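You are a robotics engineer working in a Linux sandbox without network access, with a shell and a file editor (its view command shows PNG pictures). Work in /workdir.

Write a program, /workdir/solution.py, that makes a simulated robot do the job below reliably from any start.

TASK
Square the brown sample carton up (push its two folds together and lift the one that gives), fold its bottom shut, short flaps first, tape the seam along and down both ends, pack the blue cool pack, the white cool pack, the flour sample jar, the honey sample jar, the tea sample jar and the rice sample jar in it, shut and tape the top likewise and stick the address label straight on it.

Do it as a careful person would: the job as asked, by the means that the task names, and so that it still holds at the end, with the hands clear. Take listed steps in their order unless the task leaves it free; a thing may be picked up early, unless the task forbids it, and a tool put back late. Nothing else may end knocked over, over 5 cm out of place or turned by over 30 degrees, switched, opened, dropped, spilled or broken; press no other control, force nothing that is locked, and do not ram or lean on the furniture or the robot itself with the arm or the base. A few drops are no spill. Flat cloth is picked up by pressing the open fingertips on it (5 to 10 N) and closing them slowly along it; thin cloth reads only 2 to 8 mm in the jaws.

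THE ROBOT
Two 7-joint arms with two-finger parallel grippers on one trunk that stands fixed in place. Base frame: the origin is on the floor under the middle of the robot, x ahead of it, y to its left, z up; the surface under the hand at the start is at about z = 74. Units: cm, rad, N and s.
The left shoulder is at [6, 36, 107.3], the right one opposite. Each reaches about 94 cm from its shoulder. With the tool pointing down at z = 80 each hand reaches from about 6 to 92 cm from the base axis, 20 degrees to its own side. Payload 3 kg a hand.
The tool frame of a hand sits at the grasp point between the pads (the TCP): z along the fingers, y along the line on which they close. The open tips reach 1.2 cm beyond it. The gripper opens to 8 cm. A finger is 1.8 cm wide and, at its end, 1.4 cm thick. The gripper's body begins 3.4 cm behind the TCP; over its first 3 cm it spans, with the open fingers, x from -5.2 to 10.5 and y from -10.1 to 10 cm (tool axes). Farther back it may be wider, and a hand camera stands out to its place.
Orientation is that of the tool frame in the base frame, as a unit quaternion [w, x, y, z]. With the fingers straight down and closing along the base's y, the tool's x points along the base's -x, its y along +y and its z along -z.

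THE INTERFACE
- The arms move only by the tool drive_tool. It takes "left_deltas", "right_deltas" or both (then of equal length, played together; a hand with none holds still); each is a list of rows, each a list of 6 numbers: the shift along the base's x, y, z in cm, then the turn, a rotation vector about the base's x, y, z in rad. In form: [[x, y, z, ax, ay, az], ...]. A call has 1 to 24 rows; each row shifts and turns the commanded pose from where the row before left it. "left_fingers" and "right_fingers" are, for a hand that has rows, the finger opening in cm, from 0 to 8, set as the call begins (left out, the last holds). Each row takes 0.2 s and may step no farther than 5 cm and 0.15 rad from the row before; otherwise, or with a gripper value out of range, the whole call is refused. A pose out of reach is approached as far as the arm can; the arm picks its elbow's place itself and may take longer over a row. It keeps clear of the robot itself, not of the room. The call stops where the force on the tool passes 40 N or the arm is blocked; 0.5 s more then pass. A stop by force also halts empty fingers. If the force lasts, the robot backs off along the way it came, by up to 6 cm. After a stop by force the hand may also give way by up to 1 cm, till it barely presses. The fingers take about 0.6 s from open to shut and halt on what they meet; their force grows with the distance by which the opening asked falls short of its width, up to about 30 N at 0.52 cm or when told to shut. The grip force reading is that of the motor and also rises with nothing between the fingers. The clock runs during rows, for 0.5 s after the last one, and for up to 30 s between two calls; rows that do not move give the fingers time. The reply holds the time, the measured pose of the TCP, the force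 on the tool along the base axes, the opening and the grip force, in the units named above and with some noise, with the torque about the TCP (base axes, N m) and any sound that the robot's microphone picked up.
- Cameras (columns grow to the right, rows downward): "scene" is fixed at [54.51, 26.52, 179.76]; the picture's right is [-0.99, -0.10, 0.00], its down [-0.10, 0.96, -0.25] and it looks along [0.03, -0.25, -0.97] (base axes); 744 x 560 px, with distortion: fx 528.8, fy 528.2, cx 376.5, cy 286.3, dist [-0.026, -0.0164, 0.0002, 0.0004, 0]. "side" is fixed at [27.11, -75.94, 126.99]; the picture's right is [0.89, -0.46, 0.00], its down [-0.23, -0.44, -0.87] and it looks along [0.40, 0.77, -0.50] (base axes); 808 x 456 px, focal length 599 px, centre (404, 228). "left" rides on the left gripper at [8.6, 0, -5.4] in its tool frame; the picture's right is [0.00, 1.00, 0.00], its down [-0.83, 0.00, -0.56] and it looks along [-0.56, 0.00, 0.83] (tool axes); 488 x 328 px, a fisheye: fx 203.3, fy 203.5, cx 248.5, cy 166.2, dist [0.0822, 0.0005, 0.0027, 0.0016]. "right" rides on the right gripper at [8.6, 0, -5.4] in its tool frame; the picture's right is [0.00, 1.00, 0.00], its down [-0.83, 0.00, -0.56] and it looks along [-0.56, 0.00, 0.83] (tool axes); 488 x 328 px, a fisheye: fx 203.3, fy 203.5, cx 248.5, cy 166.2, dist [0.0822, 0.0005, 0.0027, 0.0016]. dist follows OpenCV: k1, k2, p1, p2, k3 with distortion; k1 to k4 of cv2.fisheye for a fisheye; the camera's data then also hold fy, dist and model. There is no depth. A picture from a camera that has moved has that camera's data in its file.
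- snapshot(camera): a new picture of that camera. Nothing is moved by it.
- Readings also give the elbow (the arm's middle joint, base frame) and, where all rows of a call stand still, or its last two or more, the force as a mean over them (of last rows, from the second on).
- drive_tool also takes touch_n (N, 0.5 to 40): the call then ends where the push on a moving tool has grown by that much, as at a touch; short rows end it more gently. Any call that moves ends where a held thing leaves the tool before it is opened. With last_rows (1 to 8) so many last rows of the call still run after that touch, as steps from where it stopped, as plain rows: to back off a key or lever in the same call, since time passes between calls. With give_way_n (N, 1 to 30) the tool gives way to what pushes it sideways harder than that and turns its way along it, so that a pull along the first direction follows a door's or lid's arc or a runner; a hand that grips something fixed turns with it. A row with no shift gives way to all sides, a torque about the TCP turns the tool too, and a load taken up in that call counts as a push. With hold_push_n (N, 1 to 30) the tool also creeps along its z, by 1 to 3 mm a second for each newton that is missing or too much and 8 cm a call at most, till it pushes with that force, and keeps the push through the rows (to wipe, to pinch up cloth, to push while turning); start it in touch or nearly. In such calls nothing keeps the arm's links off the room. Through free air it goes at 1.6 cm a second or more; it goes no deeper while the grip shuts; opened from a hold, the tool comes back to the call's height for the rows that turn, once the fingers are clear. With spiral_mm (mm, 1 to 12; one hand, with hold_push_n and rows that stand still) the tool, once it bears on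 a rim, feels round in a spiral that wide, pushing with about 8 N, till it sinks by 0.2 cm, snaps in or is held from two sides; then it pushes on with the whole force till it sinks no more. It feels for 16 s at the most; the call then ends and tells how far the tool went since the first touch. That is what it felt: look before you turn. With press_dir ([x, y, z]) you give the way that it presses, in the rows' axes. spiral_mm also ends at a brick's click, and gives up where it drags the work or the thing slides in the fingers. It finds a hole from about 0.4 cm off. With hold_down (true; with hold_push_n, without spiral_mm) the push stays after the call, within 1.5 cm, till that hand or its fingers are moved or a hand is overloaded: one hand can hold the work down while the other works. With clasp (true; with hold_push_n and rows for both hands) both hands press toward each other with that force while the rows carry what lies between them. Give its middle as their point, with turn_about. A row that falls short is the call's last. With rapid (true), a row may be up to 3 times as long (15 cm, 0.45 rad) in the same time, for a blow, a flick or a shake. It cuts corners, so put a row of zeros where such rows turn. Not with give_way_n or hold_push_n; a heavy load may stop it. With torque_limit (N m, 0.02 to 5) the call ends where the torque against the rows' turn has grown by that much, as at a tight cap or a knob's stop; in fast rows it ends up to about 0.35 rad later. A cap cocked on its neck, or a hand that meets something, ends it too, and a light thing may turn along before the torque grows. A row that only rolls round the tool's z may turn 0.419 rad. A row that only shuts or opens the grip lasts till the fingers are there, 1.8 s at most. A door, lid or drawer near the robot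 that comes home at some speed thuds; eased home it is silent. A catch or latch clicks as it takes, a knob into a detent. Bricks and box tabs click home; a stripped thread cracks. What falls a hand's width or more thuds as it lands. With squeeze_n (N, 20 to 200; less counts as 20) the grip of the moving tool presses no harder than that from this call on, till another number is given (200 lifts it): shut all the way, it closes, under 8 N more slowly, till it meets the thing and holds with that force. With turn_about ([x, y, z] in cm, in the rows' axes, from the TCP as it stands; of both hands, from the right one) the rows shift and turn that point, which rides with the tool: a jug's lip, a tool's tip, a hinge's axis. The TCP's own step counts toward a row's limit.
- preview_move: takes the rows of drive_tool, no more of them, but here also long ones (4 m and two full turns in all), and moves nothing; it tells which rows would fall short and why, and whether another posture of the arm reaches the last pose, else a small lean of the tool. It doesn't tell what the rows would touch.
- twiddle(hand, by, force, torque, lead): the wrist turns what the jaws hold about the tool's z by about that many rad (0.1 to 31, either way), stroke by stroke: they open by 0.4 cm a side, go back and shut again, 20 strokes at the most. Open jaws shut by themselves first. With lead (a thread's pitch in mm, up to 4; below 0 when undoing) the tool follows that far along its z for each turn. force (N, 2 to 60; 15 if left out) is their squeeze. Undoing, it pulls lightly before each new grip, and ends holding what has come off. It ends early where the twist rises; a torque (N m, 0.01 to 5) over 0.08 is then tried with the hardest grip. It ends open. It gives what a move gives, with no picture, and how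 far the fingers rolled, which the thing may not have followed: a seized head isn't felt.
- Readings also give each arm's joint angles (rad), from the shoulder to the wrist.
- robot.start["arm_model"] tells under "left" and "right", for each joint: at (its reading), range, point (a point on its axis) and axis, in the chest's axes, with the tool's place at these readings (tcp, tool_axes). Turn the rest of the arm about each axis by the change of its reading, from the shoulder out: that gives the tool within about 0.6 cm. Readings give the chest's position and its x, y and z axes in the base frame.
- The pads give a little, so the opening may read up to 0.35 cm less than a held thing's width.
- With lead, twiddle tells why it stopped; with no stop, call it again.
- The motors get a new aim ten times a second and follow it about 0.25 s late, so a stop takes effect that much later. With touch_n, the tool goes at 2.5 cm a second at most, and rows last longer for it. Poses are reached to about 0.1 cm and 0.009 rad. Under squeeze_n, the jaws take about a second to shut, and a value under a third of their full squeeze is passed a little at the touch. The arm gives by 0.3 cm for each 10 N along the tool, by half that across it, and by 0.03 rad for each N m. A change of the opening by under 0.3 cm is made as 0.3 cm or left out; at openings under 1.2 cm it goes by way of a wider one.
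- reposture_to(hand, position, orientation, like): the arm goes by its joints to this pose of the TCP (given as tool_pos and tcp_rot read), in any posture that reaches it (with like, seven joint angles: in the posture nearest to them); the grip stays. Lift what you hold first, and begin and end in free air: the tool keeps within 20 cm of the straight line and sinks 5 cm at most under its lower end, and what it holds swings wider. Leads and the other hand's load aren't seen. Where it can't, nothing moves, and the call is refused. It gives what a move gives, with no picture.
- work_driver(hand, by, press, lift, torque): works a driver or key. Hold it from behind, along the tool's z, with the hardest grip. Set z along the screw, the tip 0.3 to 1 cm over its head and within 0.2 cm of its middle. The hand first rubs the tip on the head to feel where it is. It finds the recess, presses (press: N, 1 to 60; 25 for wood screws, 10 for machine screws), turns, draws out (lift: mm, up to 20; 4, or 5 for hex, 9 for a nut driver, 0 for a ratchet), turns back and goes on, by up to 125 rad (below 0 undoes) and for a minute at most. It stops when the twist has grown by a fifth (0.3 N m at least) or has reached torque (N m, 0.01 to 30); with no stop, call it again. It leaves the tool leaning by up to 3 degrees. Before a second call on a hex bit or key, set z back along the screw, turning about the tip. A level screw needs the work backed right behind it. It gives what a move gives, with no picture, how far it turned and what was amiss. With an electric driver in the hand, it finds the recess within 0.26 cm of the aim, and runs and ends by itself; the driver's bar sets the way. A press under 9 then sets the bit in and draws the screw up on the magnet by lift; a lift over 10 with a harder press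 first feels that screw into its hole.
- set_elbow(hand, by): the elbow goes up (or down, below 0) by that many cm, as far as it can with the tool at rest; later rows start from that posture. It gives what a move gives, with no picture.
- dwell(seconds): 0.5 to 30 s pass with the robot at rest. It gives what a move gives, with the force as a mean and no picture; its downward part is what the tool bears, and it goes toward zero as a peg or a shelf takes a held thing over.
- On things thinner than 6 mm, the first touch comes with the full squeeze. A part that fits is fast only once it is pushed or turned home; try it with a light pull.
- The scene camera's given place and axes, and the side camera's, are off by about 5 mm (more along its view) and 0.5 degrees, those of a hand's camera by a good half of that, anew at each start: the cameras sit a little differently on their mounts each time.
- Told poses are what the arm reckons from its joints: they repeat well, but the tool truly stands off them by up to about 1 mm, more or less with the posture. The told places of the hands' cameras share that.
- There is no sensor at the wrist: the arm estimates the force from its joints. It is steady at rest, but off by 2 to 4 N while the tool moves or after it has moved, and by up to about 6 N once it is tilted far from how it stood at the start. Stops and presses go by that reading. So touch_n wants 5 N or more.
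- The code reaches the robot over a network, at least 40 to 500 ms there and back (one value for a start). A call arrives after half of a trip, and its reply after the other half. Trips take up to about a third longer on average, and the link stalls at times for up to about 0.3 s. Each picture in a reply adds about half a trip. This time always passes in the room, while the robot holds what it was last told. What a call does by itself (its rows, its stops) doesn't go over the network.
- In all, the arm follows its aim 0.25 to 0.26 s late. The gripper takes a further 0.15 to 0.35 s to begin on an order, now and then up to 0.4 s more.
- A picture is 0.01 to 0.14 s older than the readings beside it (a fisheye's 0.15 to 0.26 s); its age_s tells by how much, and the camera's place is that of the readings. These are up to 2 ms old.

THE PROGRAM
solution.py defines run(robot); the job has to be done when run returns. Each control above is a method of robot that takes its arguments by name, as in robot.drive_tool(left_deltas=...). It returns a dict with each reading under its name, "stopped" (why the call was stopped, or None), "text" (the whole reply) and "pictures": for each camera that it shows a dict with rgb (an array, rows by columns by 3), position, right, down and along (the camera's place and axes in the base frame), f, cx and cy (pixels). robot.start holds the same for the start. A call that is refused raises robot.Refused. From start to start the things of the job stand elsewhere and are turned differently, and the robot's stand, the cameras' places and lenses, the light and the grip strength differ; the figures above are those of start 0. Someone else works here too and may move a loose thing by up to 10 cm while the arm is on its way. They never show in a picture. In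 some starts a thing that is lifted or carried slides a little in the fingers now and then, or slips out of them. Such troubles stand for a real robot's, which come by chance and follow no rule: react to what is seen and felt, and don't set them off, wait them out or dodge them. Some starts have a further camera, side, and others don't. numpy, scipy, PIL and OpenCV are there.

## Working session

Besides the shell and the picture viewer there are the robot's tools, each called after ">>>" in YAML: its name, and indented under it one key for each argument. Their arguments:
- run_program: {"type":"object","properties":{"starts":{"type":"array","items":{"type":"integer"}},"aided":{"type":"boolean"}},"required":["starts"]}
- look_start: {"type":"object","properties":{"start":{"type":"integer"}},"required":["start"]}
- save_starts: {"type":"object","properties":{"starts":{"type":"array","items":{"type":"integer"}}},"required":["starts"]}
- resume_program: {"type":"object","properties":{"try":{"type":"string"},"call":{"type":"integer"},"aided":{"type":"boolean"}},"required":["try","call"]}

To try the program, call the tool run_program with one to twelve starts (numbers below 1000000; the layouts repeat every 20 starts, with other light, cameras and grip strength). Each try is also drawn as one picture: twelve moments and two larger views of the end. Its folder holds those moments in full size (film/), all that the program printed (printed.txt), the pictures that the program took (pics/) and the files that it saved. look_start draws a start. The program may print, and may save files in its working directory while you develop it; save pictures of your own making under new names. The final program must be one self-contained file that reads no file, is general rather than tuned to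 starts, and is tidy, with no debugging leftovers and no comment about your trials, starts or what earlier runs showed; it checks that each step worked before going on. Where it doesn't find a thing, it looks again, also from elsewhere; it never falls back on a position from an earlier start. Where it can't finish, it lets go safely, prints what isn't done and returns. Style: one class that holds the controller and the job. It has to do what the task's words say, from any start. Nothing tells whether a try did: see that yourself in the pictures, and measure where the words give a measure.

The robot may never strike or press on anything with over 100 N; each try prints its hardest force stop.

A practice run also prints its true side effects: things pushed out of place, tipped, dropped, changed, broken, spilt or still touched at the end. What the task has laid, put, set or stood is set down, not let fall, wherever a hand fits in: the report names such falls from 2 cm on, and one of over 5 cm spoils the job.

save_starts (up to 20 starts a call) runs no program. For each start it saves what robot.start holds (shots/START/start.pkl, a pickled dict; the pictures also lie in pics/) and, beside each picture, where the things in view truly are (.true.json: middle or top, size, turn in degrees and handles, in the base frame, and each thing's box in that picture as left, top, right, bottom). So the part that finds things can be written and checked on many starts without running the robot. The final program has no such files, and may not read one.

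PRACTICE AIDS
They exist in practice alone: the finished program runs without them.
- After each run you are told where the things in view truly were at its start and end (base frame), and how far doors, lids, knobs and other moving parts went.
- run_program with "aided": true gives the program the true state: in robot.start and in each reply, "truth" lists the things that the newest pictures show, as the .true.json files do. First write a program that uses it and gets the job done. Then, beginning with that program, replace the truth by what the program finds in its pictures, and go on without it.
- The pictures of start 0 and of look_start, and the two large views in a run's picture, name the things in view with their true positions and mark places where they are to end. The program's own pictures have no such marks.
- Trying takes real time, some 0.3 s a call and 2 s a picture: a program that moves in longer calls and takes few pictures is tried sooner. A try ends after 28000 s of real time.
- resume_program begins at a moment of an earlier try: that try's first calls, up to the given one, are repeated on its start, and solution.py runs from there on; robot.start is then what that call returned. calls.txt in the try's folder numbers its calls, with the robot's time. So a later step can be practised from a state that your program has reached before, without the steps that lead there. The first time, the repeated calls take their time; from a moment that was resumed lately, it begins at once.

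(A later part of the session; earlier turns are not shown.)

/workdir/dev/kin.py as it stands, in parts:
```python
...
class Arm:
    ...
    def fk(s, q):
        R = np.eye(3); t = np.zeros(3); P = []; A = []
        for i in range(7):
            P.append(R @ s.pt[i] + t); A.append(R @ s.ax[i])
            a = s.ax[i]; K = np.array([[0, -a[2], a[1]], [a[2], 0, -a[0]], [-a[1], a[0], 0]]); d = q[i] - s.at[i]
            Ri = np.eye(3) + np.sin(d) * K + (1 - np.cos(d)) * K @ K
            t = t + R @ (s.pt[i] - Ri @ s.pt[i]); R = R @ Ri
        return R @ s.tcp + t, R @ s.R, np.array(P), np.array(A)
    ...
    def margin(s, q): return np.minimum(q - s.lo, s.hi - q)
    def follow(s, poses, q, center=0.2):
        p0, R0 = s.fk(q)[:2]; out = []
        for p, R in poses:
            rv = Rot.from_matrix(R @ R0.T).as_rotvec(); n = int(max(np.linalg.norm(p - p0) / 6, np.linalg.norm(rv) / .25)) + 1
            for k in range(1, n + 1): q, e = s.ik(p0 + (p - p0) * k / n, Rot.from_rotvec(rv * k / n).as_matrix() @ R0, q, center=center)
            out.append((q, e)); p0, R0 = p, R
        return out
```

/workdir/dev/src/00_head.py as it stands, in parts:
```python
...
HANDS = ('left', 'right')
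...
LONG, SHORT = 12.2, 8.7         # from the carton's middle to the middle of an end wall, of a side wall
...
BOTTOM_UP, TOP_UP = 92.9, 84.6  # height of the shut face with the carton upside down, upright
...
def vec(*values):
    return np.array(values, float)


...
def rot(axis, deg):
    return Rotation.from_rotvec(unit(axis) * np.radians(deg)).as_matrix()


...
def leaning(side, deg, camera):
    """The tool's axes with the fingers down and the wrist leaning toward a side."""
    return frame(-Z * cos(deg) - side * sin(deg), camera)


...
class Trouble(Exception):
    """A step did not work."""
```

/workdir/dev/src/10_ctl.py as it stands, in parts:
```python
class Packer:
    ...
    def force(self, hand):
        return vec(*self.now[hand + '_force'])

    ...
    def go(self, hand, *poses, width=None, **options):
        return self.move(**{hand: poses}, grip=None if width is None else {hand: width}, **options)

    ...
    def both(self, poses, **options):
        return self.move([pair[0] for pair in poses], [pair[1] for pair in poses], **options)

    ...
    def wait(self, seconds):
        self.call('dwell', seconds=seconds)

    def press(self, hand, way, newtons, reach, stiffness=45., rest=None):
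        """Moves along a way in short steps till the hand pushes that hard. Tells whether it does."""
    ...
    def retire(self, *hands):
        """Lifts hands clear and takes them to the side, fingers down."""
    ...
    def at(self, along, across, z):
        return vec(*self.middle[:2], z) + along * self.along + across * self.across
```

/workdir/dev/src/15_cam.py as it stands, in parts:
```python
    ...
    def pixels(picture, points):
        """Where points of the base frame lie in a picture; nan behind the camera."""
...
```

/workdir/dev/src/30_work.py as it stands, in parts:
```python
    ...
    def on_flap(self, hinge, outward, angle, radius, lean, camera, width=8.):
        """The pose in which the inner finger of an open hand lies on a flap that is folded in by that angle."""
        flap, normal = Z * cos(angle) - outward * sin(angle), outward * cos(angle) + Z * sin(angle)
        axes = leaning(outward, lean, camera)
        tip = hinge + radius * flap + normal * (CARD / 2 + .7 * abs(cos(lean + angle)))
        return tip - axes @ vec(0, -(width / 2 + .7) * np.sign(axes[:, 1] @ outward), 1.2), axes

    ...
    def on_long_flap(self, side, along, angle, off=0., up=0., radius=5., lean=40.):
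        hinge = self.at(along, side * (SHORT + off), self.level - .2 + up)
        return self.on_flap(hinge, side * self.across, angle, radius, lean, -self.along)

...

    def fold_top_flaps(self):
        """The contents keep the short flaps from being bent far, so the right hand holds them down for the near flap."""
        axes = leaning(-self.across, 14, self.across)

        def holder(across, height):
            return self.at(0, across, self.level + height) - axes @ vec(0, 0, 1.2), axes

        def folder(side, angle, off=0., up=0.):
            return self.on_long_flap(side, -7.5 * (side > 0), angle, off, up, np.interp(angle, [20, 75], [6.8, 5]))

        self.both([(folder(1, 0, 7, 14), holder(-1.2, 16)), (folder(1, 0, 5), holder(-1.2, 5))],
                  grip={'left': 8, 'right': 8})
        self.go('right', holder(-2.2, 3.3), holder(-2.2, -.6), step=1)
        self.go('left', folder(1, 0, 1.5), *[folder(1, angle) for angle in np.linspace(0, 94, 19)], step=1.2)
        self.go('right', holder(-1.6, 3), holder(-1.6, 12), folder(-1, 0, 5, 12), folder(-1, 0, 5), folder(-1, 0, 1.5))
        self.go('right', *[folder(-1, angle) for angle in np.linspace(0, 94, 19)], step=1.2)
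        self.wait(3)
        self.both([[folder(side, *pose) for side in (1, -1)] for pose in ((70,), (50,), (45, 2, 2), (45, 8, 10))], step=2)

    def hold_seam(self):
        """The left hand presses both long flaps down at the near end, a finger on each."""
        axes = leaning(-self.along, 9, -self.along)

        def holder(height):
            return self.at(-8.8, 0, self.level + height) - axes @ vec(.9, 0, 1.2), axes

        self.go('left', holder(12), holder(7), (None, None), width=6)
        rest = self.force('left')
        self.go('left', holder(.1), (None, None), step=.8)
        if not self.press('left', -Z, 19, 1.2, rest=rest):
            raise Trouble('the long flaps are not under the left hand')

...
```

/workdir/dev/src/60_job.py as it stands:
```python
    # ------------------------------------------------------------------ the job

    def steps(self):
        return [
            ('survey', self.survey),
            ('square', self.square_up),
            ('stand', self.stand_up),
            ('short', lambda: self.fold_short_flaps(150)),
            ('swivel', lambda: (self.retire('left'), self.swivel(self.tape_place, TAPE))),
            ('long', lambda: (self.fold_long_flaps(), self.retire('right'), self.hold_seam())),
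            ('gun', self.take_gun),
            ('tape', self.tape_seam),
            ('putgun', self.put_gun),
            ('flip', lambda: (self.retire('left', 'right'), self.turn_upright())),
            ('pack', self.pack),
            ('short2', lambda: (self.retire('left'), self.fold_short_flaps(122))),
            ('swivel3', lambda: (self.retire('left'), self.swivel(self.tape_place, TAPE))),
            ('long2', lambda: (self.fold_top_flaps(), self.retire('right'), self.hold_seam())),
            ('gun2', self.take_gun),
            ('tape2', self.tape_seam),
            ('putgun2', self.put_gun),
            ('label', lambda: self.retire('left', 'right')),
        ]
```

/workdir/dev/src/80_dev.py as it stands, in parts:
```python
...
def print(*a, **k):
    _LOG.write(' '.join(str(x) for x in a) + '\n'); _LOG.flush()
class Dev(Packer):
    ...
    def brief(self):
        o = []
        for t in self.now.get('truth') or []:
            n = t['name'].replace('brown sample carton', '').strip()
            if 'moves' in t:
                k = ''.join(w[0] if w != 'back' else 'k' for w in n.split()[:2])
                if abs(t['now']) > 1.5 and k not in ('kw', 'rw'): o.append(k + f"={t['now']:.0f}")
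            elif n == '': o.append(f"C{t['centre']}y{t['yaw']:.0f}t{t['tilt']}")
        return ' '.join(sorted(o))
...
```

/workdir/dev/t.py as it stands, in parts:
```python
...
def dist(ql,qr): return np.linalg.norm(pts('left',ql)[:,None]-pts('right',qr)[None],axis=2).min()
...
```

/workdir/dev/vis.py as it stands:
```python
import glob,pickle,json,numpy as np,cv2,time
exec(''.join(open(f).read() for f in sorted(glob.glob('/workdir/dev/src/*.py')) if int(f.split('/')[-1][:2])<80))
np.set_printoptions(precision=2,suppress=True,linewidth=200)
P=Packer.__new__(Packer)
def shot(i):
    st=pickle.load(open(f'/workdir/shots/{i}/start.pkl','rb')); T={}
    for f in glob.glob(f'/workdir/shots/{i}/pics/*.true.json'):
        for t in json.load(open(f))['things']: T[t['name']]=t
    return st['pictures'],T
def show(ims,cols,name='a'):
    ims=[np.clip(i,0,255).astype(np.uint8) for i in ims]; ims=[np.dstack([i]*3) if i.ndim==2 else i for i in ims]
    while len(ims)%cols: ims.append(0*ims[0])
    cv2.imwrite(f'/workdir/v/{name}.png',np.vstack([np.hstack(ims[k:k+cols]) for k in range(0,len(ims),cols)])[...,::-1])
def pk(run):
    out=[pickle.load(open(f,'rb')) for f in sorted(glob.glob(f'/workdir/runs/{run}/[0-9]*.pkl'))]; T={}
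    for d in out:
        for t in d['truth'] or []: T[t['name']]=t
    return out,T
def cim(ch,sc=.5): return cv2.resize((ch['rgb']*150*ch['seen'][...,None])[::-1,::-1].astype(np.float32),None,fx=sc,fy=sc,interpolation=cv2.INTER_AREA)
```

View /workdir/v/a.png

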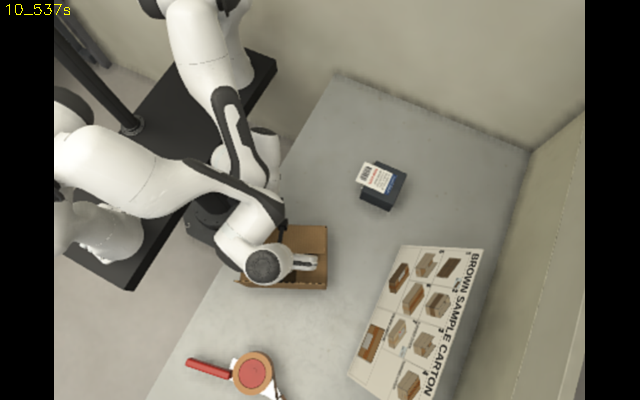

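```bash
cd /workdir/dev; cat kin.py; python3 - <<'EOF'
import pickle,glob,numpy as np
d=pickle.load(open(glob.glob('/workdir/runs/040_start9/*_end_side.pkl')[0],'rb'))['read']
for k in d:
    if k not in('text','truth'): print(k,d[k])
st=pickle.load(open('/workdir/shots/9/start.pkl','rb')); print(st['arm_model']['left'])
EOF
```

```text
import numpy as np
from scipy.spatial.transform import Rotation as Rot
class Arm:
    def __init__(s, m, chest=(0, 0, 107.3)):
        s.at = np.array(m['at']); s.lo, s.hi = np.array(m['range']).T
        s.pt = np.array(m['point']) + chest; s.ax = np.array(m['axis']); s.ax /= np.linalg.norm(s.ax, axis=1)[:, None]
        s.tcp = np.array(m['tcp']) + chest; s.R = np.array(m['tool_axes']).T
    def fk(s, q):
        R = np.eye(3); t = np.zeros(3); P = []; A = []
        for i in range(7):
            P.append(R @ s.pt[i] + t); A.append(R @ s.ax[i])
            a = s.ax[i]; K = np.array([[0, -a[2], a[1]], [a[2], 0, -a[0]], [-a[1], a[0], 0]]); d = q[i] - s.at[i]
            Ri = np.eye(3) + np.sin(d) * K + (1 - np.cos(d)) * K @ K
            t = t + R @ (s.pt[i] - Ri @ s.pt[i]); R = R @ Ri
        return R @ s.tcp + t, R @ s.R, np.array(P), np.array(A)
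    def ik(s, p, R, q, n=60, center=0.0):
        q = np.array(q, float)
        for it in range(n):
            p0, R0, P, A = s.fk(q)
            e = np.r_[(p - p0) / 30, Rot.from_matrix(R @ R0.T).as_rotvec()]
            if np.linalg.norm(e) < 2e-4 and (not center or it > 15): break
            J = np.vstack([np.cross(A, p0 - P).T / 30, A.T])
            m = (2 * q - s.lo - s.hi) / (s.hi - s.lo); w = 1 / (1 + 20 * m ** 8)
            Jw = J * w; Ji = Jw.T @ np.linalg.inv(Jw @ J.T + 1e-4 * np.eye(6))
            dq = Ji @ e
            if center: dq += (np.eye(7) - Ji @ J) @ (-center * m ** 5)
            dq *= min(1, .3 / np.abs(dq).max()); q = np.clip(q + dq, s.lo + .01, s.hi - .01)
        return q, np.linalg.norm(e)
    def margin(s, q): return np.minimum(q - s.lo, s.hi - q)
    def follow(s, poses, q, center=0.2):
        p0, R0 = s.fk(q)[:2]; out = []
        for p, R in poses:
            rv = Rot.from_matrix(R @ R0.T).as_rotvec(); n = int(max(np.linalg.norm(p - p0) / 6, np.linalg.norm(rv) / .25)) + 1
            for k in range(1, n + 1): q, e = s.ik(p0 + (p - p0) * k / n, Rot.from_rotvec(rv * k / n).as_matrix() @ R0, q, center=center)
            out.append((q, e)); p0, R0 = p, R
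        return out
stopped stopped in row 3 (left hand): the force on the tool passed its limit at 40 N (the readings are from after the stop); the commanded pose is now the measured one
t 538.5
left_tool_pos [47.57, -12.17, 84.23]
left_tcp_rot [0.07, -0.155, 0.916, -0.363]
left_force [-0.9, -1.0, 6.8]
left_wrist_torque [-0.06, -0.26, 0.07]
left_gripper_width 7.99
left_gripper_force 0.1
left_joint angles [0.894, 0.545, 0.014, 1.983, 2.086, 0.237, -0.782]
left_elbow [20.62, 17.59, 130.02]
right_tool_pos [57.68, -19.24, 88.64]
right_tcp_rot [-0.094, 0.567, 0.815, 0.073]
right_force [0.4, -2.2, -0.1]
right_wrist_torque [0.26, 0.1, -0.26]
right_gripper_width 7.95
right_gripper_force 0.0
right_joint angles [0.688, 0.309, -0.419, 2.211, 0.559, 0.733, 1.066]
right_elbow [21.11, -27.9, 135.1]
right joints allow a turn about the tool's z of [1.047, -0.175]
the right forearm leant on something, up to 5 N 
chest position [-0.1, -0.03, 107.3]
chest axes [[1.0, 0.0, 0.001], [0.0, 1.0, 0.0004], [-0.001, -0.0004, 1.0]]
stops so far 1, the hardest at 40 N
stopped in row 3 (left hand) the force on the tool passed its limit at 40 N (the readings are from after the stop); the commanded pose is now the measured one
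{'at': [0.13404, -0.33109, 0.10751, 2.63841, 0.04747, 0.83305, 0.20333], 'range': [[-2.86234, 2.86234], [-1.72788, 1.72788], [-2.86234, 2.86234], [0.10472, 3.03687], [-2.86234, 2.86234], [-0.57596, 3.12414], [-3.64774, 2.07694]], 'point': [[6.0, 36.0, 0.0], [6.0, 36.0, 0.0], [-4.18, 37.37, 29.88], [3.39, 35.46, 32.55], [36.56, 28.2, 12.82], [36.56, 28.2, 12.82], [45.18, 26.41, 2.12]], 'axis': [[0.0, 0.0, -1.0], [0.1337, 0.991, 0.0], [0.3221, -0.0434, -0.9457], [0.2335, 0.9717, 0.0349], [-0.7246, 0.15, 0.6726], [0.2025, 0.9793, -0.0002], [0.0, 0.0002, 1.0]], 'slides': [False, False, False, False, False, False, False], 'tcp': [45.18, 26.41, -7.88], 'tool_axes': [[-1.0, 0.0006, 0.0], [0.0006, 1.0, -0.0002], [0.0, -0.0002, -1.0]]}
```

```bash
cd /workdir/dev; cat > k1.py <<'EOF'
exec(open('vis.py').read())
from kin import Arm
st=pickle.load(open('/workdir/shots/9/start.pkl','rb')); A={h:Arm(st['arm_model'][h]) for h in HANDS}
def links(h,q):
    p,R,Pt,Ax=A[h].fk(np.array(q)); return [Pt[0],Pt[3],Pt[4],p-R[:,2]*21,p]
def gap(a,b):
    t=np.linspace(0,1,15)[:,None]; out=[]
    for i in range(1,4):
        out.append([np.linalg.norm((a[i]+t*(a[i+1]-a[i]))[:,None]-(b[j]+t*(b[j+1]-b[j]))[None],axis=2).min() for j in range(1,4)])
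    return np.array(out)
if __name__=='__main__':
    a=links('left',[0.894, 0.545, 0.014, 1.983, 2.086, 0.237, -0.782]); b=links('right',[0.688, 0.309, -0.419, 2.211, 0.559, 0.733, 1.066])
    print(np.array(a),np.array(b),gap(a,b),sep='\n')
EOF
python3 k1.py
```

```text
[[  6.    36.   107.3 ]
 [ 20.59  17.66 130.04]
 [ 38.23  -5.17 103.4 ]
 [ 42.61   1.37  99.45]
 [ 47.62 -12.16  84.19]]
[[  6.   -36.   107.3 ]
 [ 21.1  -27.93 135.12]
 [ 50.51 -22.57 109.63]
 [ 59.2  -23.85 109.01]
 [ 57.69 -19.11  88.6 ]]
[[22.01 22.19 26.37]
 [22.01 22.19 26.37]
 [25.33 25.33 13.01]]
```

```bash
cd /workdir/dev; cat > k1.py <<'EOF'
exec(open('vis.py').read())
from kin import Arm
st=pickle.load(open('/workdir/shots/9/start.pkl','rb')); A={h:Arm(st['arm_model'][h]) for h in HANDS}
def caps(h,q):
    p,R,Pt,Ax=A[h].fk(np.array(q)); e,w,a=Pt[3],Pt[4],Ax[5]; f=-Ax[4]*np.sign(-Ax[4]@(w-e)); z=R[:,2]
    return [(e,w-24*f,6.5),(w-22*f+5*a,w+9*a,4),(w-2*a,w+8*a,5.2),(p-z*13,p-z*25,4.8)]
def gap(a,b):
    t=np.linspace(0,1,15)[:,None]
    return min((np.linalg.norm((a0+t*(a1-a0))[:,None]-(b0+t*(b1-b0))[None],axis=2).min()-ra-rb,i,j) for i,(a0,a1,ra) in enumerate(a) for j,(b0,b1,rb) in enumerate(b))
HOME={'left':[-0.1,-0.5,0,2.5,0,1.1,-0.1],'right':[0.1,-0.5,0,2.5,0,1.1,0]}
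def solve(h,*poses):
    q,e=A[h].follow(poses,HOME[h],center=.05)[-1]; return q,e
if __name__=='__main__':
    print(gap(caps('left',[0.894, 0.545, 0.014, 1.983, 2.086, 0.237, -0.782]),caps('right',[0.688, 0.309, -0.419, 2.211, 0.559, 0.733, 1.066])))
    P.level=TOP_UP
    def test(tag,L,R):
        (ql,el),(qr,er)=solve('left',L),solve('right',R); print(tag,np.round(gap(caps('left',ql),caps('right',qr)),1),ql.round(1),qr.round(1),round(A['left'].margin(ql).min(),2),round(A['right'].margin(qr).min(),2),round(el+er,3))
    def holder():
        ax=leaning(-P.across,14,P.across); return P.at(0,-2.2,84)-ax@vec(0,0,1.2),ax
    for cx in (50,57):
        P.middle,P.yaw=vec(cx,-20,74),20
        for al in (-7.5,7):
            for lean in (40,25): test(f'cx{cx} yaw20 al{al} lean{lean}',P.on_long_flap(1,al,90,lean=lean),holder())
        test('sym',P.on_long_flap(1,0,90),P.on_long_flap(-1,0,90))
        P.yaw=90
        for lean in (40,25):
            test(f'yaw90 R folds lean{lean}',holder(),P.on_long_flap(1,-7,90,lean=lean))
            hinge=P.at(7,SHORT,P.level); test(f'yaw90 L folds lean{lean}',P.on_flap(hinge,P.across,90,5,lean,P.along),holder())
EOF
python3 k1.py
```

```text
(np.float64(6.127062138611236), 2, 2)
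cx50 yaw20 al-7.5 lean40 [4.6 2.  2. ] [ 1.1  0.5 -0.   2.   2.3  0.1 -0.8] [0.1 0.2 0.2 2.5 0.4 0.5 1.1] 0.6 0.57 0.0
cx50 yaw20 al-7.5 lean25 [5.2 3.  2. ] [ 0.7  0.5  0.3  2.3  0.2 -0.   1. ] [0.1 0.2 0.2 2.5 0.4 0.5 1.1] 0.56 0.57 0.0
cx50 yaw20 al7 lean40 [4.6 2.  2. ] [ 0.3  0.7  0.5  1.9  1.6  0.  -0.6] [0.1 0.2 0.2 2.5 0.4 0.5 1.1] 0.58 0.57 0.0
cx50 yaw20 al7 lean25 [8.6 3.  2. ] [0.5 0.6 0.3 2.  0.3 0.1 0.7] [0.1 0.2 0.2 2.5 0.4 0.5 1.1] 0.72 0.57 0.0
sym [18.4  2.   2. ] [ 0.6  0.6  0.4  1.9  2.   0.1 -0.8] [ 0.2  0.4 -0.2  2.3  0.9  1.  -1. ] 0.63 0.78 0.0
yaw90 R folds lean40 [9.4 2.  2. ] [ 0.6  1.   0.4  1.2 -0.1  1.2  0.9] [ 0.   0.1  0.2  2.8 -2.7  0.4  1.4] 0.76 0.14 0.0
yaw90 L folds lean40 [-0.1  2.   2. ] [ 0.3  0.7  0.7  2.1 -1.7  0.9  0.7] [0.2 0.3 0.1 2.3 0.  0.8 0.3] 0.96 0.78 0.0
yaw90 R folds lean25 [9.4 2.  2. ] [ 0.6  1.   0.4  1.2 -0.1  1.2  0.9] [ 0.   0.1  0.1  2.7 -2.4  0.1  0.9] 0.76 0.37 0.0
yaw90 L folds lean25 [-1.7  2.   2. ] [ 0.4  0.6  0.6  2.1 -1.2  0.7  0.3] [0.2 0.3 0.1 2.3 0.  0.8 0.3] 0.97 0.78 0.0
cx57 yaw20 al-7.5 lean40 [4.8 2.  2. ] [ 0.6  0.7  0.4  1.8  2.   0.  -0.8] [0.1 0.3 0.1 2.2 0.4 0.6 1.1] 0.58 0.8 0.0
cx57 yaw20 al-7.5 lean25 [5.2 3.  2. ] [0.6 0.6 0.3 2.1 0.2 0.1 1. ] [0.1 0.3 0.1 2.2 0.4 0.6 1.1] 0.66 0.8 0.0
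cx57 yaw20 al7 lean40 [7.4 2.  2. ] [ 0.3  0.8  0.5  1.8  1.1  0.1 -0.1] [0.1 0.3 0.1 2.2 0.4 0.6 1.1] 0.66 0.8 0.0
cx57 yaw20 al7 lean25 [8.9 3.  2. ] [0.4 0.7 0.3 1.8 0.3 0.3 0.7] [0.1 0.3 0.1 2.2 0.4 0.6 1.1] 0.85 0.8 0.0
sym [21.  2.  2.] [ 0.4  0.8  0.6  1.9  1.4 -0.  -0.4] [ 0.1  0.5 -0.1  2.   0.8  1.1 -1. ] 0.54 1.03 0.0
yaw90 R folds lean40 [12.8  2.   2. ] [0.7 1.2 0.2 0.7 0.  1.4 0.8] [-1.   0.4  1.1  2.6 -2.5  0.5  0.8] 0.51 0.36 0.013
yaw90 L folds lean40 [0.7 2.  2. ] [ 0.4  0.7  0.6  1.9 -1.6  0.8  0.6] [0.2 0.5 0.1 2.  0.  0.9 0.3] 1.03 1.04 0.0
yaw90 R folds lean25 [10.9  2.   3. ] [0.7 1.2 0.2 0.7 0.  1.4 0.8] [-0.1  0.2  0.1  2.5 -2.1  0.   0.5] 0.51 0.53 0.013
yaw90 L folds lean25 [0.1 2.  2. ] [ 0.4  0.6  0.5  1.9 -1.2  0.6  0.2] [0.2 0.5 0.1 2.  0.  0.9 0.3] 1.1 1.04 0.0
```

```bash
cd /workdir/dev; cat > k2.py <<'EOF'
exec(open('k1.py').read().split("if __name__")[0])
d=pickle.load(open(glob.glob('/workdir/runs/040_start9/*_end_side.pkl')[0],'rb')); im=d['pic']['rgb'].copy()
for h in HANDS:
    q=d['read'][h+'_joint angles']; print(h,A[h].fk(np.array(q))[3][5])
    for a,b,r in caps(h,q):
        u,v=P.pixels(d['pic'],np.array([a,b])); dist=np.linalg.norm(np.array([a,b])-d['pic']['position'],axis=1)
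        for k in (0,1): cv2.circle(im,(int(u[k]),int(v[k])),int(599*r/dist[k]),(255,0,0) if h=='left' else (0,0,255),1)
        cv2.line(im,(int(u[0]),int(v[0])),(int(u[1]),int(v[1])),(255,0,0) if h=='left' else (0,0,255),1)
show([cv2.resize(im[:330,:620],None,fx=1.5,fy=1.5)],1)
EOF
python3 k2.py
```

```text
left [-0.83  0.25 -0.5 ]
right [0.16 0.96 0.21]
```

View /workdir/v/a.png

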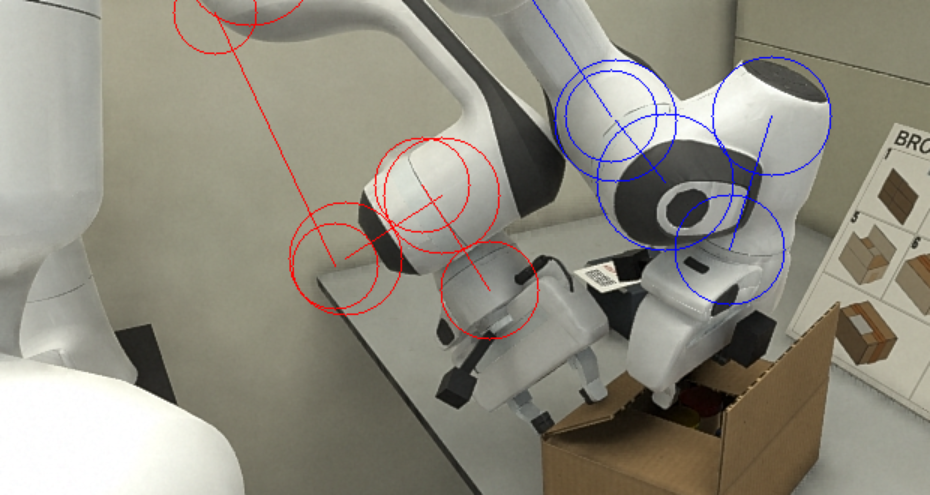

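```bash
cd /workdir/dev; sed -i 's/e,w,a=Pt\[3\],Pt\[4\],Ax\[5\];/e,w,a=Pt[3],Pt[4],Ax[5]*(-1 if h=="left" else 1);/' k1.py; python3 k1.py | cut -c1-150
```

```text
(np.float64(0.6298503479187652), 2, 2)
cx50 yaw20 al-7.5 lean40 [-0.7  2.   2. ] [ 1.1  0.5 -0.   2.   2.3  0.1 -0.8] [0.1 0.2 0.2 2.5 0.4 0.5 1.1] 0.6 0.57 0.0
cx50 yaw20 al-7.5 lean25 [5.2 3.  2. ] [ 0.7  0.5  0.3  2.3  0.2 -0.   1. ] [0.1 0.2 0.2 2.5 0.4 0.5 1.1] 0.56 0.57 0.0
cx50 yaw20 al7 lean40 [2. 2. 2.] [ 0.3  0.7  0.5  1.9  1.6  0.  -0.6] [0.1 0.2 0.2 2.5 0.4 0.5 1.1] 0.58 0.57 0.0
cx50 yaw20 al7 lean25 [4.6 2.  2. ] [0.5 0.6 0.3 2.  0.3 0.1 0.7] [0.1 0.2 0.2 2.5 0.4 0.5 1.1] 0.72 0.57 0.0
sym [14.5  2.   2. ] [ 0.6  0.6  0.4  1.9  2.   0.1 -0.8] [ 0.2  0.4 -0.2  2.3  0.9  1.  -1. ] 0.63 0.78 0.0
yaw90 R folds lean40 [3.8 2.  2. ] [ 0.6  1.   0.4  1.2 -0.1  1.2  0.9] [ 0.   0.1  0.2  2.8 -2.7  0.4  1.4] 0.76 0.14 0.0
yaw90 L folds lean40 [5.3 2.  2. ] [ 0.3  0.7  0.7  2.1 -1.7  0.9  0.7] [0.2 0.3 0.1 2.3 0.  0.8 0.3] 0.96 0.78 0.0
yaw90 R folds lean25 [4.1 2.  2. ] [ 0.6  1.   0.4  1.2 -0.1  1.2  0.9] [ 0.   0.1  0.1  2.7 -2.4  0.1  0.9] 0.76 0.37 0.0
yaw90 L folds lean25 [3.5 2.  2. ] [ 0.4  0.6  0.6  2.1 -1.2  0.7  0.3] [0.2 0.3 0.1 2.3 0.  0.8 0.3] 0.97 0.78 0.0
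cx57 yaw20 al-7.5 lean40 [-0.5  2.   2. ] [ 0.6  0.7  0.4  1.8  2.   0.  -0.8] [0.1 0.3 0.1 2.2 0.4 0.6 1.1] 0.58 0.8 0.0
cx57 yaw20 al-7.5 lean25 [5.2 3.  2. ] [0.6 0.6 0.3 2.1 0.2 0.1 1. ] [0.1 0.3 0.1 2.2 0.4 0.6 1.1] 0.66 0.8 0.0
cx57 yaw20 al7 lean40 [2. 2. 2.] [ 0.3  0.8  0.5  1.8  1.1  0.1 -0.1] [0.1 0.3 0.1 2.2 0.4 0.6 1.1] 0.66 0.8 0.0
cx57 yaw20 al7 lean25 [4.5 2.  2. ] [0.4 0.7 0.3 1.8 0.3 0.3 0.7] [0.1 0.3 0.1 2.2 0.4 0.6 1.1] 0.85 0.8 0.0
sym [15.6  2.   1. ] [ 0.4  0.8  0.6  1.9  1.4 -0.  -0.4] [ 0.1  0.5 -0.1  2.   0.8  1.1 -1. ] 0.54 1.03 0.0
yaw90 R folds lean40 [7.2 2.  2. ] [0.7 1.2 0.2 0.7 0.  1.4 0.8] [-1.   0.4  1.1  2.6 -2.5  0.5  0.8] 0.51 0.36 0.013
yaw90 L folds lean40 [6.2 2.  2. ] [ 0.4  0.7  0.6  1.9 -1.6  0.8  0.6] [0.2 0.5 0.1 2.  0.  0.9 0.3] 1.03 1.04 0.0
yaw90 R folds lean25 [5.8 2.  3. ] [0.7 1.2 0.2 0.7 0.  1.4 0.8] [-0.1  0.2  0.1  2.5 -2.1  0.   0.5] 0.51 0.53 0.013
yaw90 L folds lean25 [4.9 2.  2. ] [ 0.4  0.6  0.5  1.9 -1.2  0.6  0.2] [0.2 0.5 0.1 2.  0.  0.9 0.3] 1.1 1.04 0.0
```

```bash
cd /workdir/dev; python3 - <<'EOF'
p='/workdir/dev/src/30_work.py'; s=open(p).read()
a=s.index("        def folder(side, angle"); b=s.index("    def hold_seam")
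s=s[:a]+'''        def near(angle, off=0., up=0.):
            return self.on_long_flap(1, -7, angle, off, up, np.interp(angle, [50, 85], [6.6, 5]), 18)

        def far(angle, off=0., up=0.):
            return self.on_long_flap(-1, -2, angle, off, up, np.interp(angle, [50, 85], [6.6, 5]))

        self.both([(near(0, 7, 14), holder(-1.2, 16)), (near(0, 5), holder(-1.2, 5))], grip={'left': 8, 'right': 8})
        self.go('right', holder(-2.2, 3.3), holder(-2.2, -.6), step=1)
        self.go('left', near(0, 2), *[near(angle) for angle in range(0, 26, 5)], step=1.2)
        self.go('left', *[near(angle) for angle in range(30, 51, 5)], step=1.2)
        self.go('right', holder(-2.6, 3), holder(-4, 10), far(0, 5, 12))
        self.go('left', *[near(angle) for angle in range(55, 96, 5)], step=1.2)
        self.go('right', far(0, 5), far(0, 1.5), *[far(angle) for angle in range(0, 51, 5)], step=1.2)
        self.go('right', *[far(angle) for angle in range(55, 96, 5)], step=1.2)
        self.wait(3)
        self.both([(near(*pose), far(*pose)) for pose in ((70,), (50,), (45, 2, 2), (45, 8, 10))], step=2)

'''+s[b:]
open(p,'w').write(s)
p='/workdir/dev/src/80_dev.py'; s=open(p).read()
s=s.replace("if abs(t['now']) > 1.5 and k not in ('kw', 'rw'):","if abs(t['now']) > 1.5 and k not in ('kw', 'rw') and not (self.level == TOP_UP and k[1] in 'bw'):")
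open(p,'w').write(s)
EOF
./b from=039:swivel3 check=long2,tape2 x=x9.py
```

```text
resume 039_start9 call 269
```

>>> resume_program:
  try: "039_start9"
  call: 269
  aided: true

```text
start 9: the program ran to its end; ended at 537 s after 12 calls; force stops 0; side effects: out carton left top is still touched; out carton right top is still touched; out carton front top is still touched; picture: runs/041_start9/film.png
truly, at the start (base frame, cm): brown sample carton middle [59.0, -8.5, 74.2], turned -90.0 degrees; blue cool pack middle [45.9, 35.7, 75.2], turned -120.0 degrees; brown sample carton inside top [54.5, -8.5, 82.8], turned -90.0 degrees; white cool pack middle [57.3, 36.7, 75.2], turned -44.0 degrees; flour sample jar middle [48.5, 10.0, 76.0], turned -102.0 degrees; honey sample jar middle [44.9, 18.2, 76.0], turned 13.0 degrees; tea sample jar middle [57.0, 10.0, 76.0], turned -75.0 degrees; rice sample jar middle [44.9, 26.5, 76.0], turned 106.0 degrees; address label middle [72.0, 16.5, 81.5], turned -90.0 degrees; brown sample carton left bottom flap middle [50.0, -5.0, 74.9], turned to 0.0 degrees (shut 90.0, open 0.0); brown sample carton front bottom flap middle [49.6, -8.5, 74.2], turned to 0.0 degrees (shut 90.0, open 0.0); brown sample carton left wall middle [59.0, -5.0, 74.9], turned to 2.0 degrees (shut 90.0, open 0.0); brown sample carton back bottom flap middle [49.6, -25.5, 75.2], turned to 0.0 degrees (shut 90.0, open 0.0); brown sample carton left top flap middle [68.0, -5.0, 74.9], turned to 0.0 degrees (shut 90.0, open 0.0); brown sample carton back wall middle [59.0, -25.5, 75.2], turned to 178.0 degrees (shut 90.0, open 0.0); brown sample carton front top flap middle [68.4, -8.5, 74.2], turned to 0.0 degrees (shut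 90.0, open 0.0)
truly, at the end (base frame, cm): brown sample carton middle [54.0, -10.5, 79.2], turned 24.0 degrees; brown sample carton inside top [57.5, -18.5, 74.8], turned 24.0 degrees; white cool pack middle [51.0, -25.3, 75.9], turned -148.0 degrees; flour sample jar middle [64.8, -10.9, 76.8], turned -167.0 degrees; honey sample jar middle [60.4, -12.7, 76.8], turned -20.0 degrees; tea sample jar middle [54.7, -15.3, 76.4], turned -127.0 degrees; rice sample jar middle [58.5, -20.4, 76.4], turned 34.0 degrees; address label middle [72.0, 16.5, 81.5], turned -90.0 degrees; brown sample carton left top flap middle [50.5, -21.5, 83.7], turned to 92.8 degrees (shut 90.0, open 0.0); brown sample carton front top flap middle [54.3, -11.2, 88.6], turned to 9.7 degrees (shut 90.0, open 0.0); brown sample carton right top flap middle [64.9, -15.3, 83.7], turned to 92.5 degrees (shut 90.0, open 0.0); brown sample carton back top flap middle [61.4, -26.4, 88.6], turned to -1.4 degrees (shut 90.0, open 0.0); brown sample carton back wall middle [61.4, -26.3, 79.2], turned to 91.5 degrees (shut 90.0, open 0.0); brown sample carton back bottom flap middle [59.6, -22.3, 74.2], turned to 90.0 degrees (shut 90.0, open 0.0); brown sample carton front bottom flap middle [55.7, -14.5, 74.2], turned to 90.0 degrees (shut 90.0, open 0.0); brown sample carton left bottom flap middle [50.5, -21.5, 74.5], turned to 89.7 degrees (shut 90.0, open 0.0)
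truly, parts that move: brown sample carton left bottom flap turns from 90 (shut) to 0 (open) degrees: 0 at the start, 0 to 89.7 on the way, 89.7 at the end; brown sample carton front bottom flap turns from 90 (shut) to 0 (open) degrees: 0 at the start, 0 to 90 on the way, 90 at the end; brown sample carton left wall turns from 90 (shut) to 0 (open) degrees: 2 at the start, 2 to 88.5 on the way, 88.5 at the end; brown sample carton back bottom flap turns from 90 (shut) to 0 (open) degrees: 0 at the start, 0 to 90 on the way, 90 at the end; brown sample carton left top flap turns from 90 (shut) to 0 (open) degrees: 0 at the start, 0 to 92.8 on the way, 92.8 at the end; brown sample carton back wall turns from 90 (shut) to 0 (open) degrees: 178 at the start, 91.5 to 178 on the way, 91.5 at the end; brown sample carton front top flap turns from 90 (shut) to 0 (open) degrees: 0 at the start, -0.3 to 9.7 on the way, 9.7 at the end; brown sample carton right top flap turns from 90 (shut) to 0 (open) degrees: 72.3 at the start, 72.3 to 92.5 on the way, 92.5 at the end
```

```bash
cd /workdir/dev; ./lg 190 1 100 | sed 's/ tape2//; s/ long2//' | tail -n +10
```

```text
== at call 276 qL [-0.1 -0.5  0.   2.5  0.   1.1 -0.1] qR [ 0.6  0.1 -0.4  2.2  0.   0.9 -0.2]
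[277] 532s L[44.0,-1.3,90.5] F[0,-1,4] w8.0 R[57.6,-18.5,90.7] F[-1,-1,0] w8.0 C[53.8,-9.1,79.2]y20t90 lt=71 rt=72
[278] 534s R[57.8,-19.3,85.2] F[-1,1,3] w8.0 C[53.8,-9.1,79.3]y20t90 kt=-6 lt=92 rt=92
[279] 536s L[46.6,-8.7,90.3] F[-6,5,7] w7.9 C[54.0,-10.4,79.2]y23t90 ft=10 lt=93 rt=92
[280] 537s L[46.7,-8.9,90.3] F[-6,6,8] w7.9 C[54.0,-10.5,79.2]y24t90 ft=10 lt=93 rt=92 | left hand out of reach,approached as far as the arm can: row 1 (row 1: the arm would meet the o
TROUBLE a pose is out of reach
```

```bash
cd /workdir/dev; grep "^\[280\]" ../runs/041_start9/log.txt | cut -c100-; cat > xe.py <<'EOF'
class Dev(Dev):
    def pack(self):
        def hands(angle, off=0., up=0.):
            return [self.on_long_flap(side, 0, angle, off, up, 6.6, 30) for side in (1, -1)]
        self.retire('left','right')
        self.both([hands(0, 7, 14), hands(0, 5), hands(0, 1.5)], grip={'left': 8, 'right': 8})
        for top in (12, 24, 48):
            for a in range(0, top+1, 4):
                self.both([hands(a)]*3)
            self.both([hands(0,1.5)]); self.wait(1)
EOF
./b from=035:pack until=pack x=xe.py
```

```text
 hand out of reach,approached as far as the arm can: row 1 (row 1: the arm would meet the other arm; short by 0.3 cm and 0.0 rad)
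resume 035_start9 call 148
```

>>> resume_program:
  try: "035_start9"
  call: 148
  aided: true

```text
start 9: the program ran to its end; ended at 325 s after 34 calls; force stops 0; side effects: none; picture: runs/042_start9/film.png
truly, at the start (base frame, cm): brown sample carton middle [59.0, -8.5, 74.2], turned -90.0 degrees; blue cool pack middle [45.9, 35.7, 75.2], turned -120.0 degrees; brown sample carton inside top [54.5, -8.5, 82.8], turned -90.0 degrees; white cool pack middle [57.3, 36.7, 75.2], turned -44.0 degrees; flour sample jar middle [48.5, 10.0, 76.0], turned -102.0 degrees; honey sample jar middle [44.9, 18.2, 76.0], turned 13.0 degrees; tea sample jar middle [57.0, 10.0, 76.0], turned -75.0 degrees; rice sample jar middle [44.9, 26.5, 76.0], turned 106.0 degrees; address label middle [72.0, 16.5, 81.5], turned -90.0 degrees; brown sample carton left bottom flap middle [50.0, -5.0, 74.9], turned to 0.0 degrees (shut 90.0, open 0.0); brown sample carton front bottom flap middle [49.6, -8.5, 74.2], turned to 0.0 degrees (shut 90.0, open 0.0); brown sample carton left wall middle [59.0, -5.0, 74.9], turned to 2.0 degrees (shut 90.0, open 0.0); brown sample carton back bottom flap middle [49.6, -25.5, 75.2], turned to 0.0 degrees (shut 90.0, open 0.0); brown sample carton left top flap middle [68.0, -5.0, 74.9], turned to 0.0 degrees (shut 90.0, open 0.0); brown sample carton back wall middle [59.0, -25.5, 75.2], turned to 178.0 degrees (shut 90.0, open 0.0); brown sample carton front top flap middle [68.4, -8.5, 74.2], turned to 0.0 degrees (shut 90.0, open 0.0)
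truly, at the end (base frame, cm): brown sample carton middle [53.9, -8.7, 79.2], turned 20.0 degrees; blue cool pack middle [45.9, 35.7, 75.2], turned -120.0 degrees; brown sample carton inside top [56.9, -16.8, 74.8], turned 20.0 degrees; white cool pack middle [57.3, 36.7, 75.2], turned -44.0 degrees; flour sample jar middle [48.5, 10.0, 76.0], turned -102.0 degrees; honey sample jar middle [44.9, 18.2, 76.0], turned 13.0 degrees; tea sample jar middle [56.9, 11.1, 76.0], turned -67.0 degrees; rice sample jar middle [44.9, 26.5, 76.0], turned 106.0 degrees; address label middle [72.0, 16.5, 81.5], turned -90.0 degrees; brown sample carton front top flap middle [54.4, -10.1, 88.3], turned to 20.9 degrees (shut 90.0, open 0.0); brown sample carton back top flap middle [59.8, -23.4, 88.4], turned to 20.1 degrees (shut 90.0, open 0.0); brown sample carton back wall middle [60.3, -24.8, 79.3], turned to 91.5 degrees (shut 90.0, open 0.0); brown sample carton front bottom flap middle [55.4, -12.7, 74.2], turned to 90.1 degrees (shut 90.0, open 0.0); brown sample carton back bottom flap middle [58.8, -20.8, 74.2], turned to 89.9 degrees (shut 90.0, open 0.0); brown sample carton left top flap middle [45.7, -20.9, 88.3], turned to 0.0 degrees (shut 90.0, open 0.0); brown sample carton right top flap middle [68.5, -12.5, 88.3], turned to 0.0 degrees (shut 90.0, open 0.0)
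truly, parts that move: brown sample carton left bottom flap turns from 90 (shut) to 0 (open) degrees: 0 at the start, 0 to 89.9 on the way, 89.9 at the end; brown sample carton front bottom flap turns from 90 (shut) to 0 (open) degrees: 0 at the start, 0 to 90.2 on the way, 90.1 at the end; brown sample carton left wall turns from 90 (shut) to 0 (open) degrees: 2 at the start, 2 to 88.5 on the way, 88.5 at the end; brown sample carton back bottom flap turns from 90 (shut) to 0 (open) degrees: 0 at the start, 0 to 90 on the way, 89.9 at the end; brown sample carton left top flap turns from 90 (shut) to 0 (open) degrees: 0 at the start, 0 to 0 on the way, 0 at the end; brown sample carton back wall turns from 90 (shut) to 0 (open) degrees: 178 at the start, 91.5 to 178 on the way, 91.5 at the end; brown sample carton front top flap turns from 90 (shut) to 0 (open) degrees: 0 at the start, 0 to 46.8 on the way, 20.9 at the end; brown sample carton back top flap turns from 90 (shut) to 0 (open) degrees: 0.8 at the start, 0.8 to 45.6 on the way, 20.1 at the end
```

```bash
cd /workdir/dev; ./lg 190 1 100 | sed 's/ pack//; s/[LR]\[[^]]*\]//g; s/w[78]\.[0-9]//g'
```

```text
/workdir/runs/042_start9/
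== at call 148 qL [-0.3  0.3  0.9  2.2  2.1  0.7  0.5] qR [-0.   0.7 -0.2  1.4  1.2  2.   0.8]
[149] 284s  F[0,0,2] w3.0  F[1,0,-2] w3.0 C[54.1,-8.7,79.2]y19t90
[150] 286s  F[-1,0,3] w3.0  F[0,0,-2] w3.0 C[54.1,-8.7,79.2]y19t90
[151] 290s  F[-2,-1,3]   F[1,-1,-2]  C[54.1,-8.7,79.2]y19t90
[152] 291s  F[0,-2,2]   F[1,-1,-1]  C[54.1,-8.7,79.2]y19t90
[153] 292s  F[-3,1,2]   F[2,-2,-2]  C[54.1,-8.7,79.2]y19t90 ft=3 kt=4
[154] 293s  F[-2,2,2]   F[2,-4,-2]  C[54.0,-8.7,79.2]y20t90 ft=8 kt=7
[155] 294s  F[-3,4,2]   F[3,-5,-2]  C[54.1,-8.8,79.2]y19t90 ft=11 kt=10
[156] 295s  F[-1,-2,2]   F[0,0,-2]  C[54.0,-8.7,79.2]y20t90
[157] 297s  F[-1,-1,3]   F[0,0,-2]  C[54.0,-8.7,79.2]y20t90
[158] 298s  F[-2,-2,3]   F[1,-2,-2]  C[54.0,-8.7,79.2]y20t90
[159] 299s  F[-2,2,2]   F[1,-3,-2]  C[54.0,-8.8,79.2]y20t90 ft=4 kt=4
[160] 300s  F[-2,2,1]   F[2,-5,-2]  C[54.0,-8.8,79.2]y20t90 ft=7 kt=7
[161] 302s  F[-3,4,2]   F[2,-6,-1]  C[54.0,-8.8,79.2]y20t89 ft=11 kt=10
[162] 303s  F[-3,5,2]   F[3,-7,-1]  C[54.0,-8.9,79.3]y20t90 ft=14 kt=14
[163] 304s  F[-3,6,1]   F[3,-8,-1]  C[54.0,-8.7,79.3]y20t90 ft=19 kt=17
[164] 305s  F[-4,6,3]   F[3,-9,0]  C[54.0,-8.7,79.3]y20t90 ft=23 kt=21
[165] 306s  F[0,-2,2]   F[1,-1,-2]  C[53.9,-8.7,79.2]y20t90 ft=8 kt=6
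[166] 308s  F[0,-1,3]   F[1,-1,-2]  C[53.9,-8.7,79.2]y20t90 ft=8 kt=6
[167] 309s  F[-1,-2,2]   F[1,-2,-1]  C[53.9,-8.7,79.2]y20t90 ft=8 kt=6
[168] 310s  F[-1,-1,2]   F[1,-2,-1]  C[53.9,-8.7,79.2]y20t90 ft=8 kt=6
[169] 311s  F[-3,1,0]   F[2,-4,-1]  C[53.9,-8.7,79.2]y20t90 ft=8 kt=7
[170] 312s  F[-2,2,2]   F[2,-5,-1]  C[53.9,-8.7,79.3]y20t90 ft=12 kt=11
[171] 313s  F[-3,3,2]   F[3,-5,-1]  C[53.9,-8.6,79.4]y20t90 ft=16 kt=14
[172] 314s  F[-3,3,2]   F[3,-6,-1]  C[53.9,-8.7,79.3]y20t90 ft=20 kt=18
[173] 316s  F[-3,5,2]   F[3,-7,-1]  C[53.9,-8.7,79.3]y20t90 ft=23 kt=21
[174] 317s  F[-3,7,3]   F[3,-8,-1]  C[53.9,-8.6,79.4]y20t90 ft=27 kt=25
[175] 318s  F[-2,7,3]   F[4,-8,-1]  C[54.0,-8.7,79.3]y20t90 ft=30 kt=29
[176] 319s  F[-2,8,2]   F[4,-8,-1]  C[54.0,-8.8,79.4]y20t90 ft=34 kt=34
[177] 320s  F[-3,7,4]   F[4,-8,-1]  C[54.0,-8.8,79.3]y20t90 ft=39 kt=37
[178] 322s  F[-3,5,3]   F[2,-7,-1]  C[54.0,-8.7,79.2]y20t90 ft=42 kt=41
[179] 323s  F[-3,8,3]   F[2,-8,-1]  C[54.0,-8.7,79.2]y20t90 ft=47 kt=46
[180] 324s  F[-1,-1,2]   F[1,0,-2]  C[53.9,-8.7,79.2]y20t90 ft=21 kt=20
[181] 325s  F[-1,-1,2]   F[1,0,-1]  C[53.9,-8.7,79.2]y20t90 ft=21 kt=20
```

```bash
cd /workdir/dev
python3 - <<'EOF'
p='/workdir/dev/src/30_work.py'; s=open(p).read()
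a=s.index("    def fold_top_flaps"); b=s.index("    def hold_seam")
s=s[:a]+'''    def trap_short_flaps(self):
        """Brings the near long flap over the short ones while the right hand holds these down.

        The contents keep them from being bent far enough to rest level. The left hand turns the flap by its end, since
        a push would slide the carton.
        """
        axes = leaning(-self.across, 14, self.across)

        def holder(across, height):
            return self.at(0, across, self.level + height) - axes @ vec(0, 0, 1.2), axes

        def pincher(angle, off=0., up=0.):
            turn = rot(self.along, angle)
            return self.at(10.5 + off, SHORT, self.level - .2 + up) + 6.8 * turn @ Z, turn @ leaning(self.along, 80, Z)

        self.both([(pincher(0, 10, 10), holder(-1.2, 16)), (pincher(0, 5), holder(-1.2, 5))], grip={'left': 4, 'right': 8})
        self.both([(pincher(0, 3), holder(-2.2, 3.3)), (pincher(0), holder(-2.2, -.6))], step=1)
        if not .1 < self.grip('left', 0) < .8:
            raise Trouble('the long flap is not in the fingers')
        self.go('left', *[pincher(angle) for angle in range(4, 25, 4)])
        self.go('left', *[pincher(angle) for angle in range(28, 49, 4)])
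        self.go('left', *[pincher(angle) for angle in range(52, 69, 4)])
        self.go('right', holder(-2.6, 3), holder(-4, 10), holder(-4, 18))
        self.wait(8)
        self.go('left', *[pincher(angle) for angle in range(62, 37, -6)])
        self.grip('left', 2.5)
        self.go('left', pincher(38, 6), pincher(20, 10, 14), step=2)

    def fold_top_flaps(self):
        """Folds the near long flap on and holds the carton by it while the far one is folded."""
        def near(angle, off=0., up=0.):
            return self.on_long_flap(1, 0, angle, off, up)

        def far(angle, off=0., up=0.):
            return self.on_long_flap(-1, 0, angle, off, up, np.interp(angle, [45, 80], [7, 5]))

        self.both([(near(20, 7, 14), far(0, 7, 14)), (near(20, 4), far(0, 5)), (near(20), far(0, 2))],
                  grip={'left': 8, 'right': 8})
        rest = self.force('left')
        self.go('left', *[near(angle) for angle in range(25, 91, 5)], (None, None), step=1.2)
        if not self.press('left', -Z, 22, 1.2, rest=rest):
            raise Trouble('the near long flap is not under the left hand')
        self.go('right', *[far(angle) for angle in range(0, 41, 5)], step=1.2)
        self.go('right', *[far(angle) for angle in range(45, 96, 5)], step=1.2)
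        self.wait(3)
        self.both([(near(*pose), far(*pose)) for pose in ((70,), (50,), (45, 2, 2), (45, 8, 10))], step=2)

'''+s[b:]
open(p,'w').write(s)
p='/workdir/dev/src/60_job.py'; s=open(p).read()
s=s.replace("""            ('swivel3', lambda: (self.retire('left'), self.swivel""","""            ('swivel3', lambda: (self.retire('left'), self.trap_short_flaps())),
            ('swivel4', lambda: (self.retire('left'), self.swivel""")
open(p,'w').write(s)
EOF
./b from=039:swivel3 check=swivel4,long2,tape2 x=x9.py
```

```text
resume 039_start9 call 269
```

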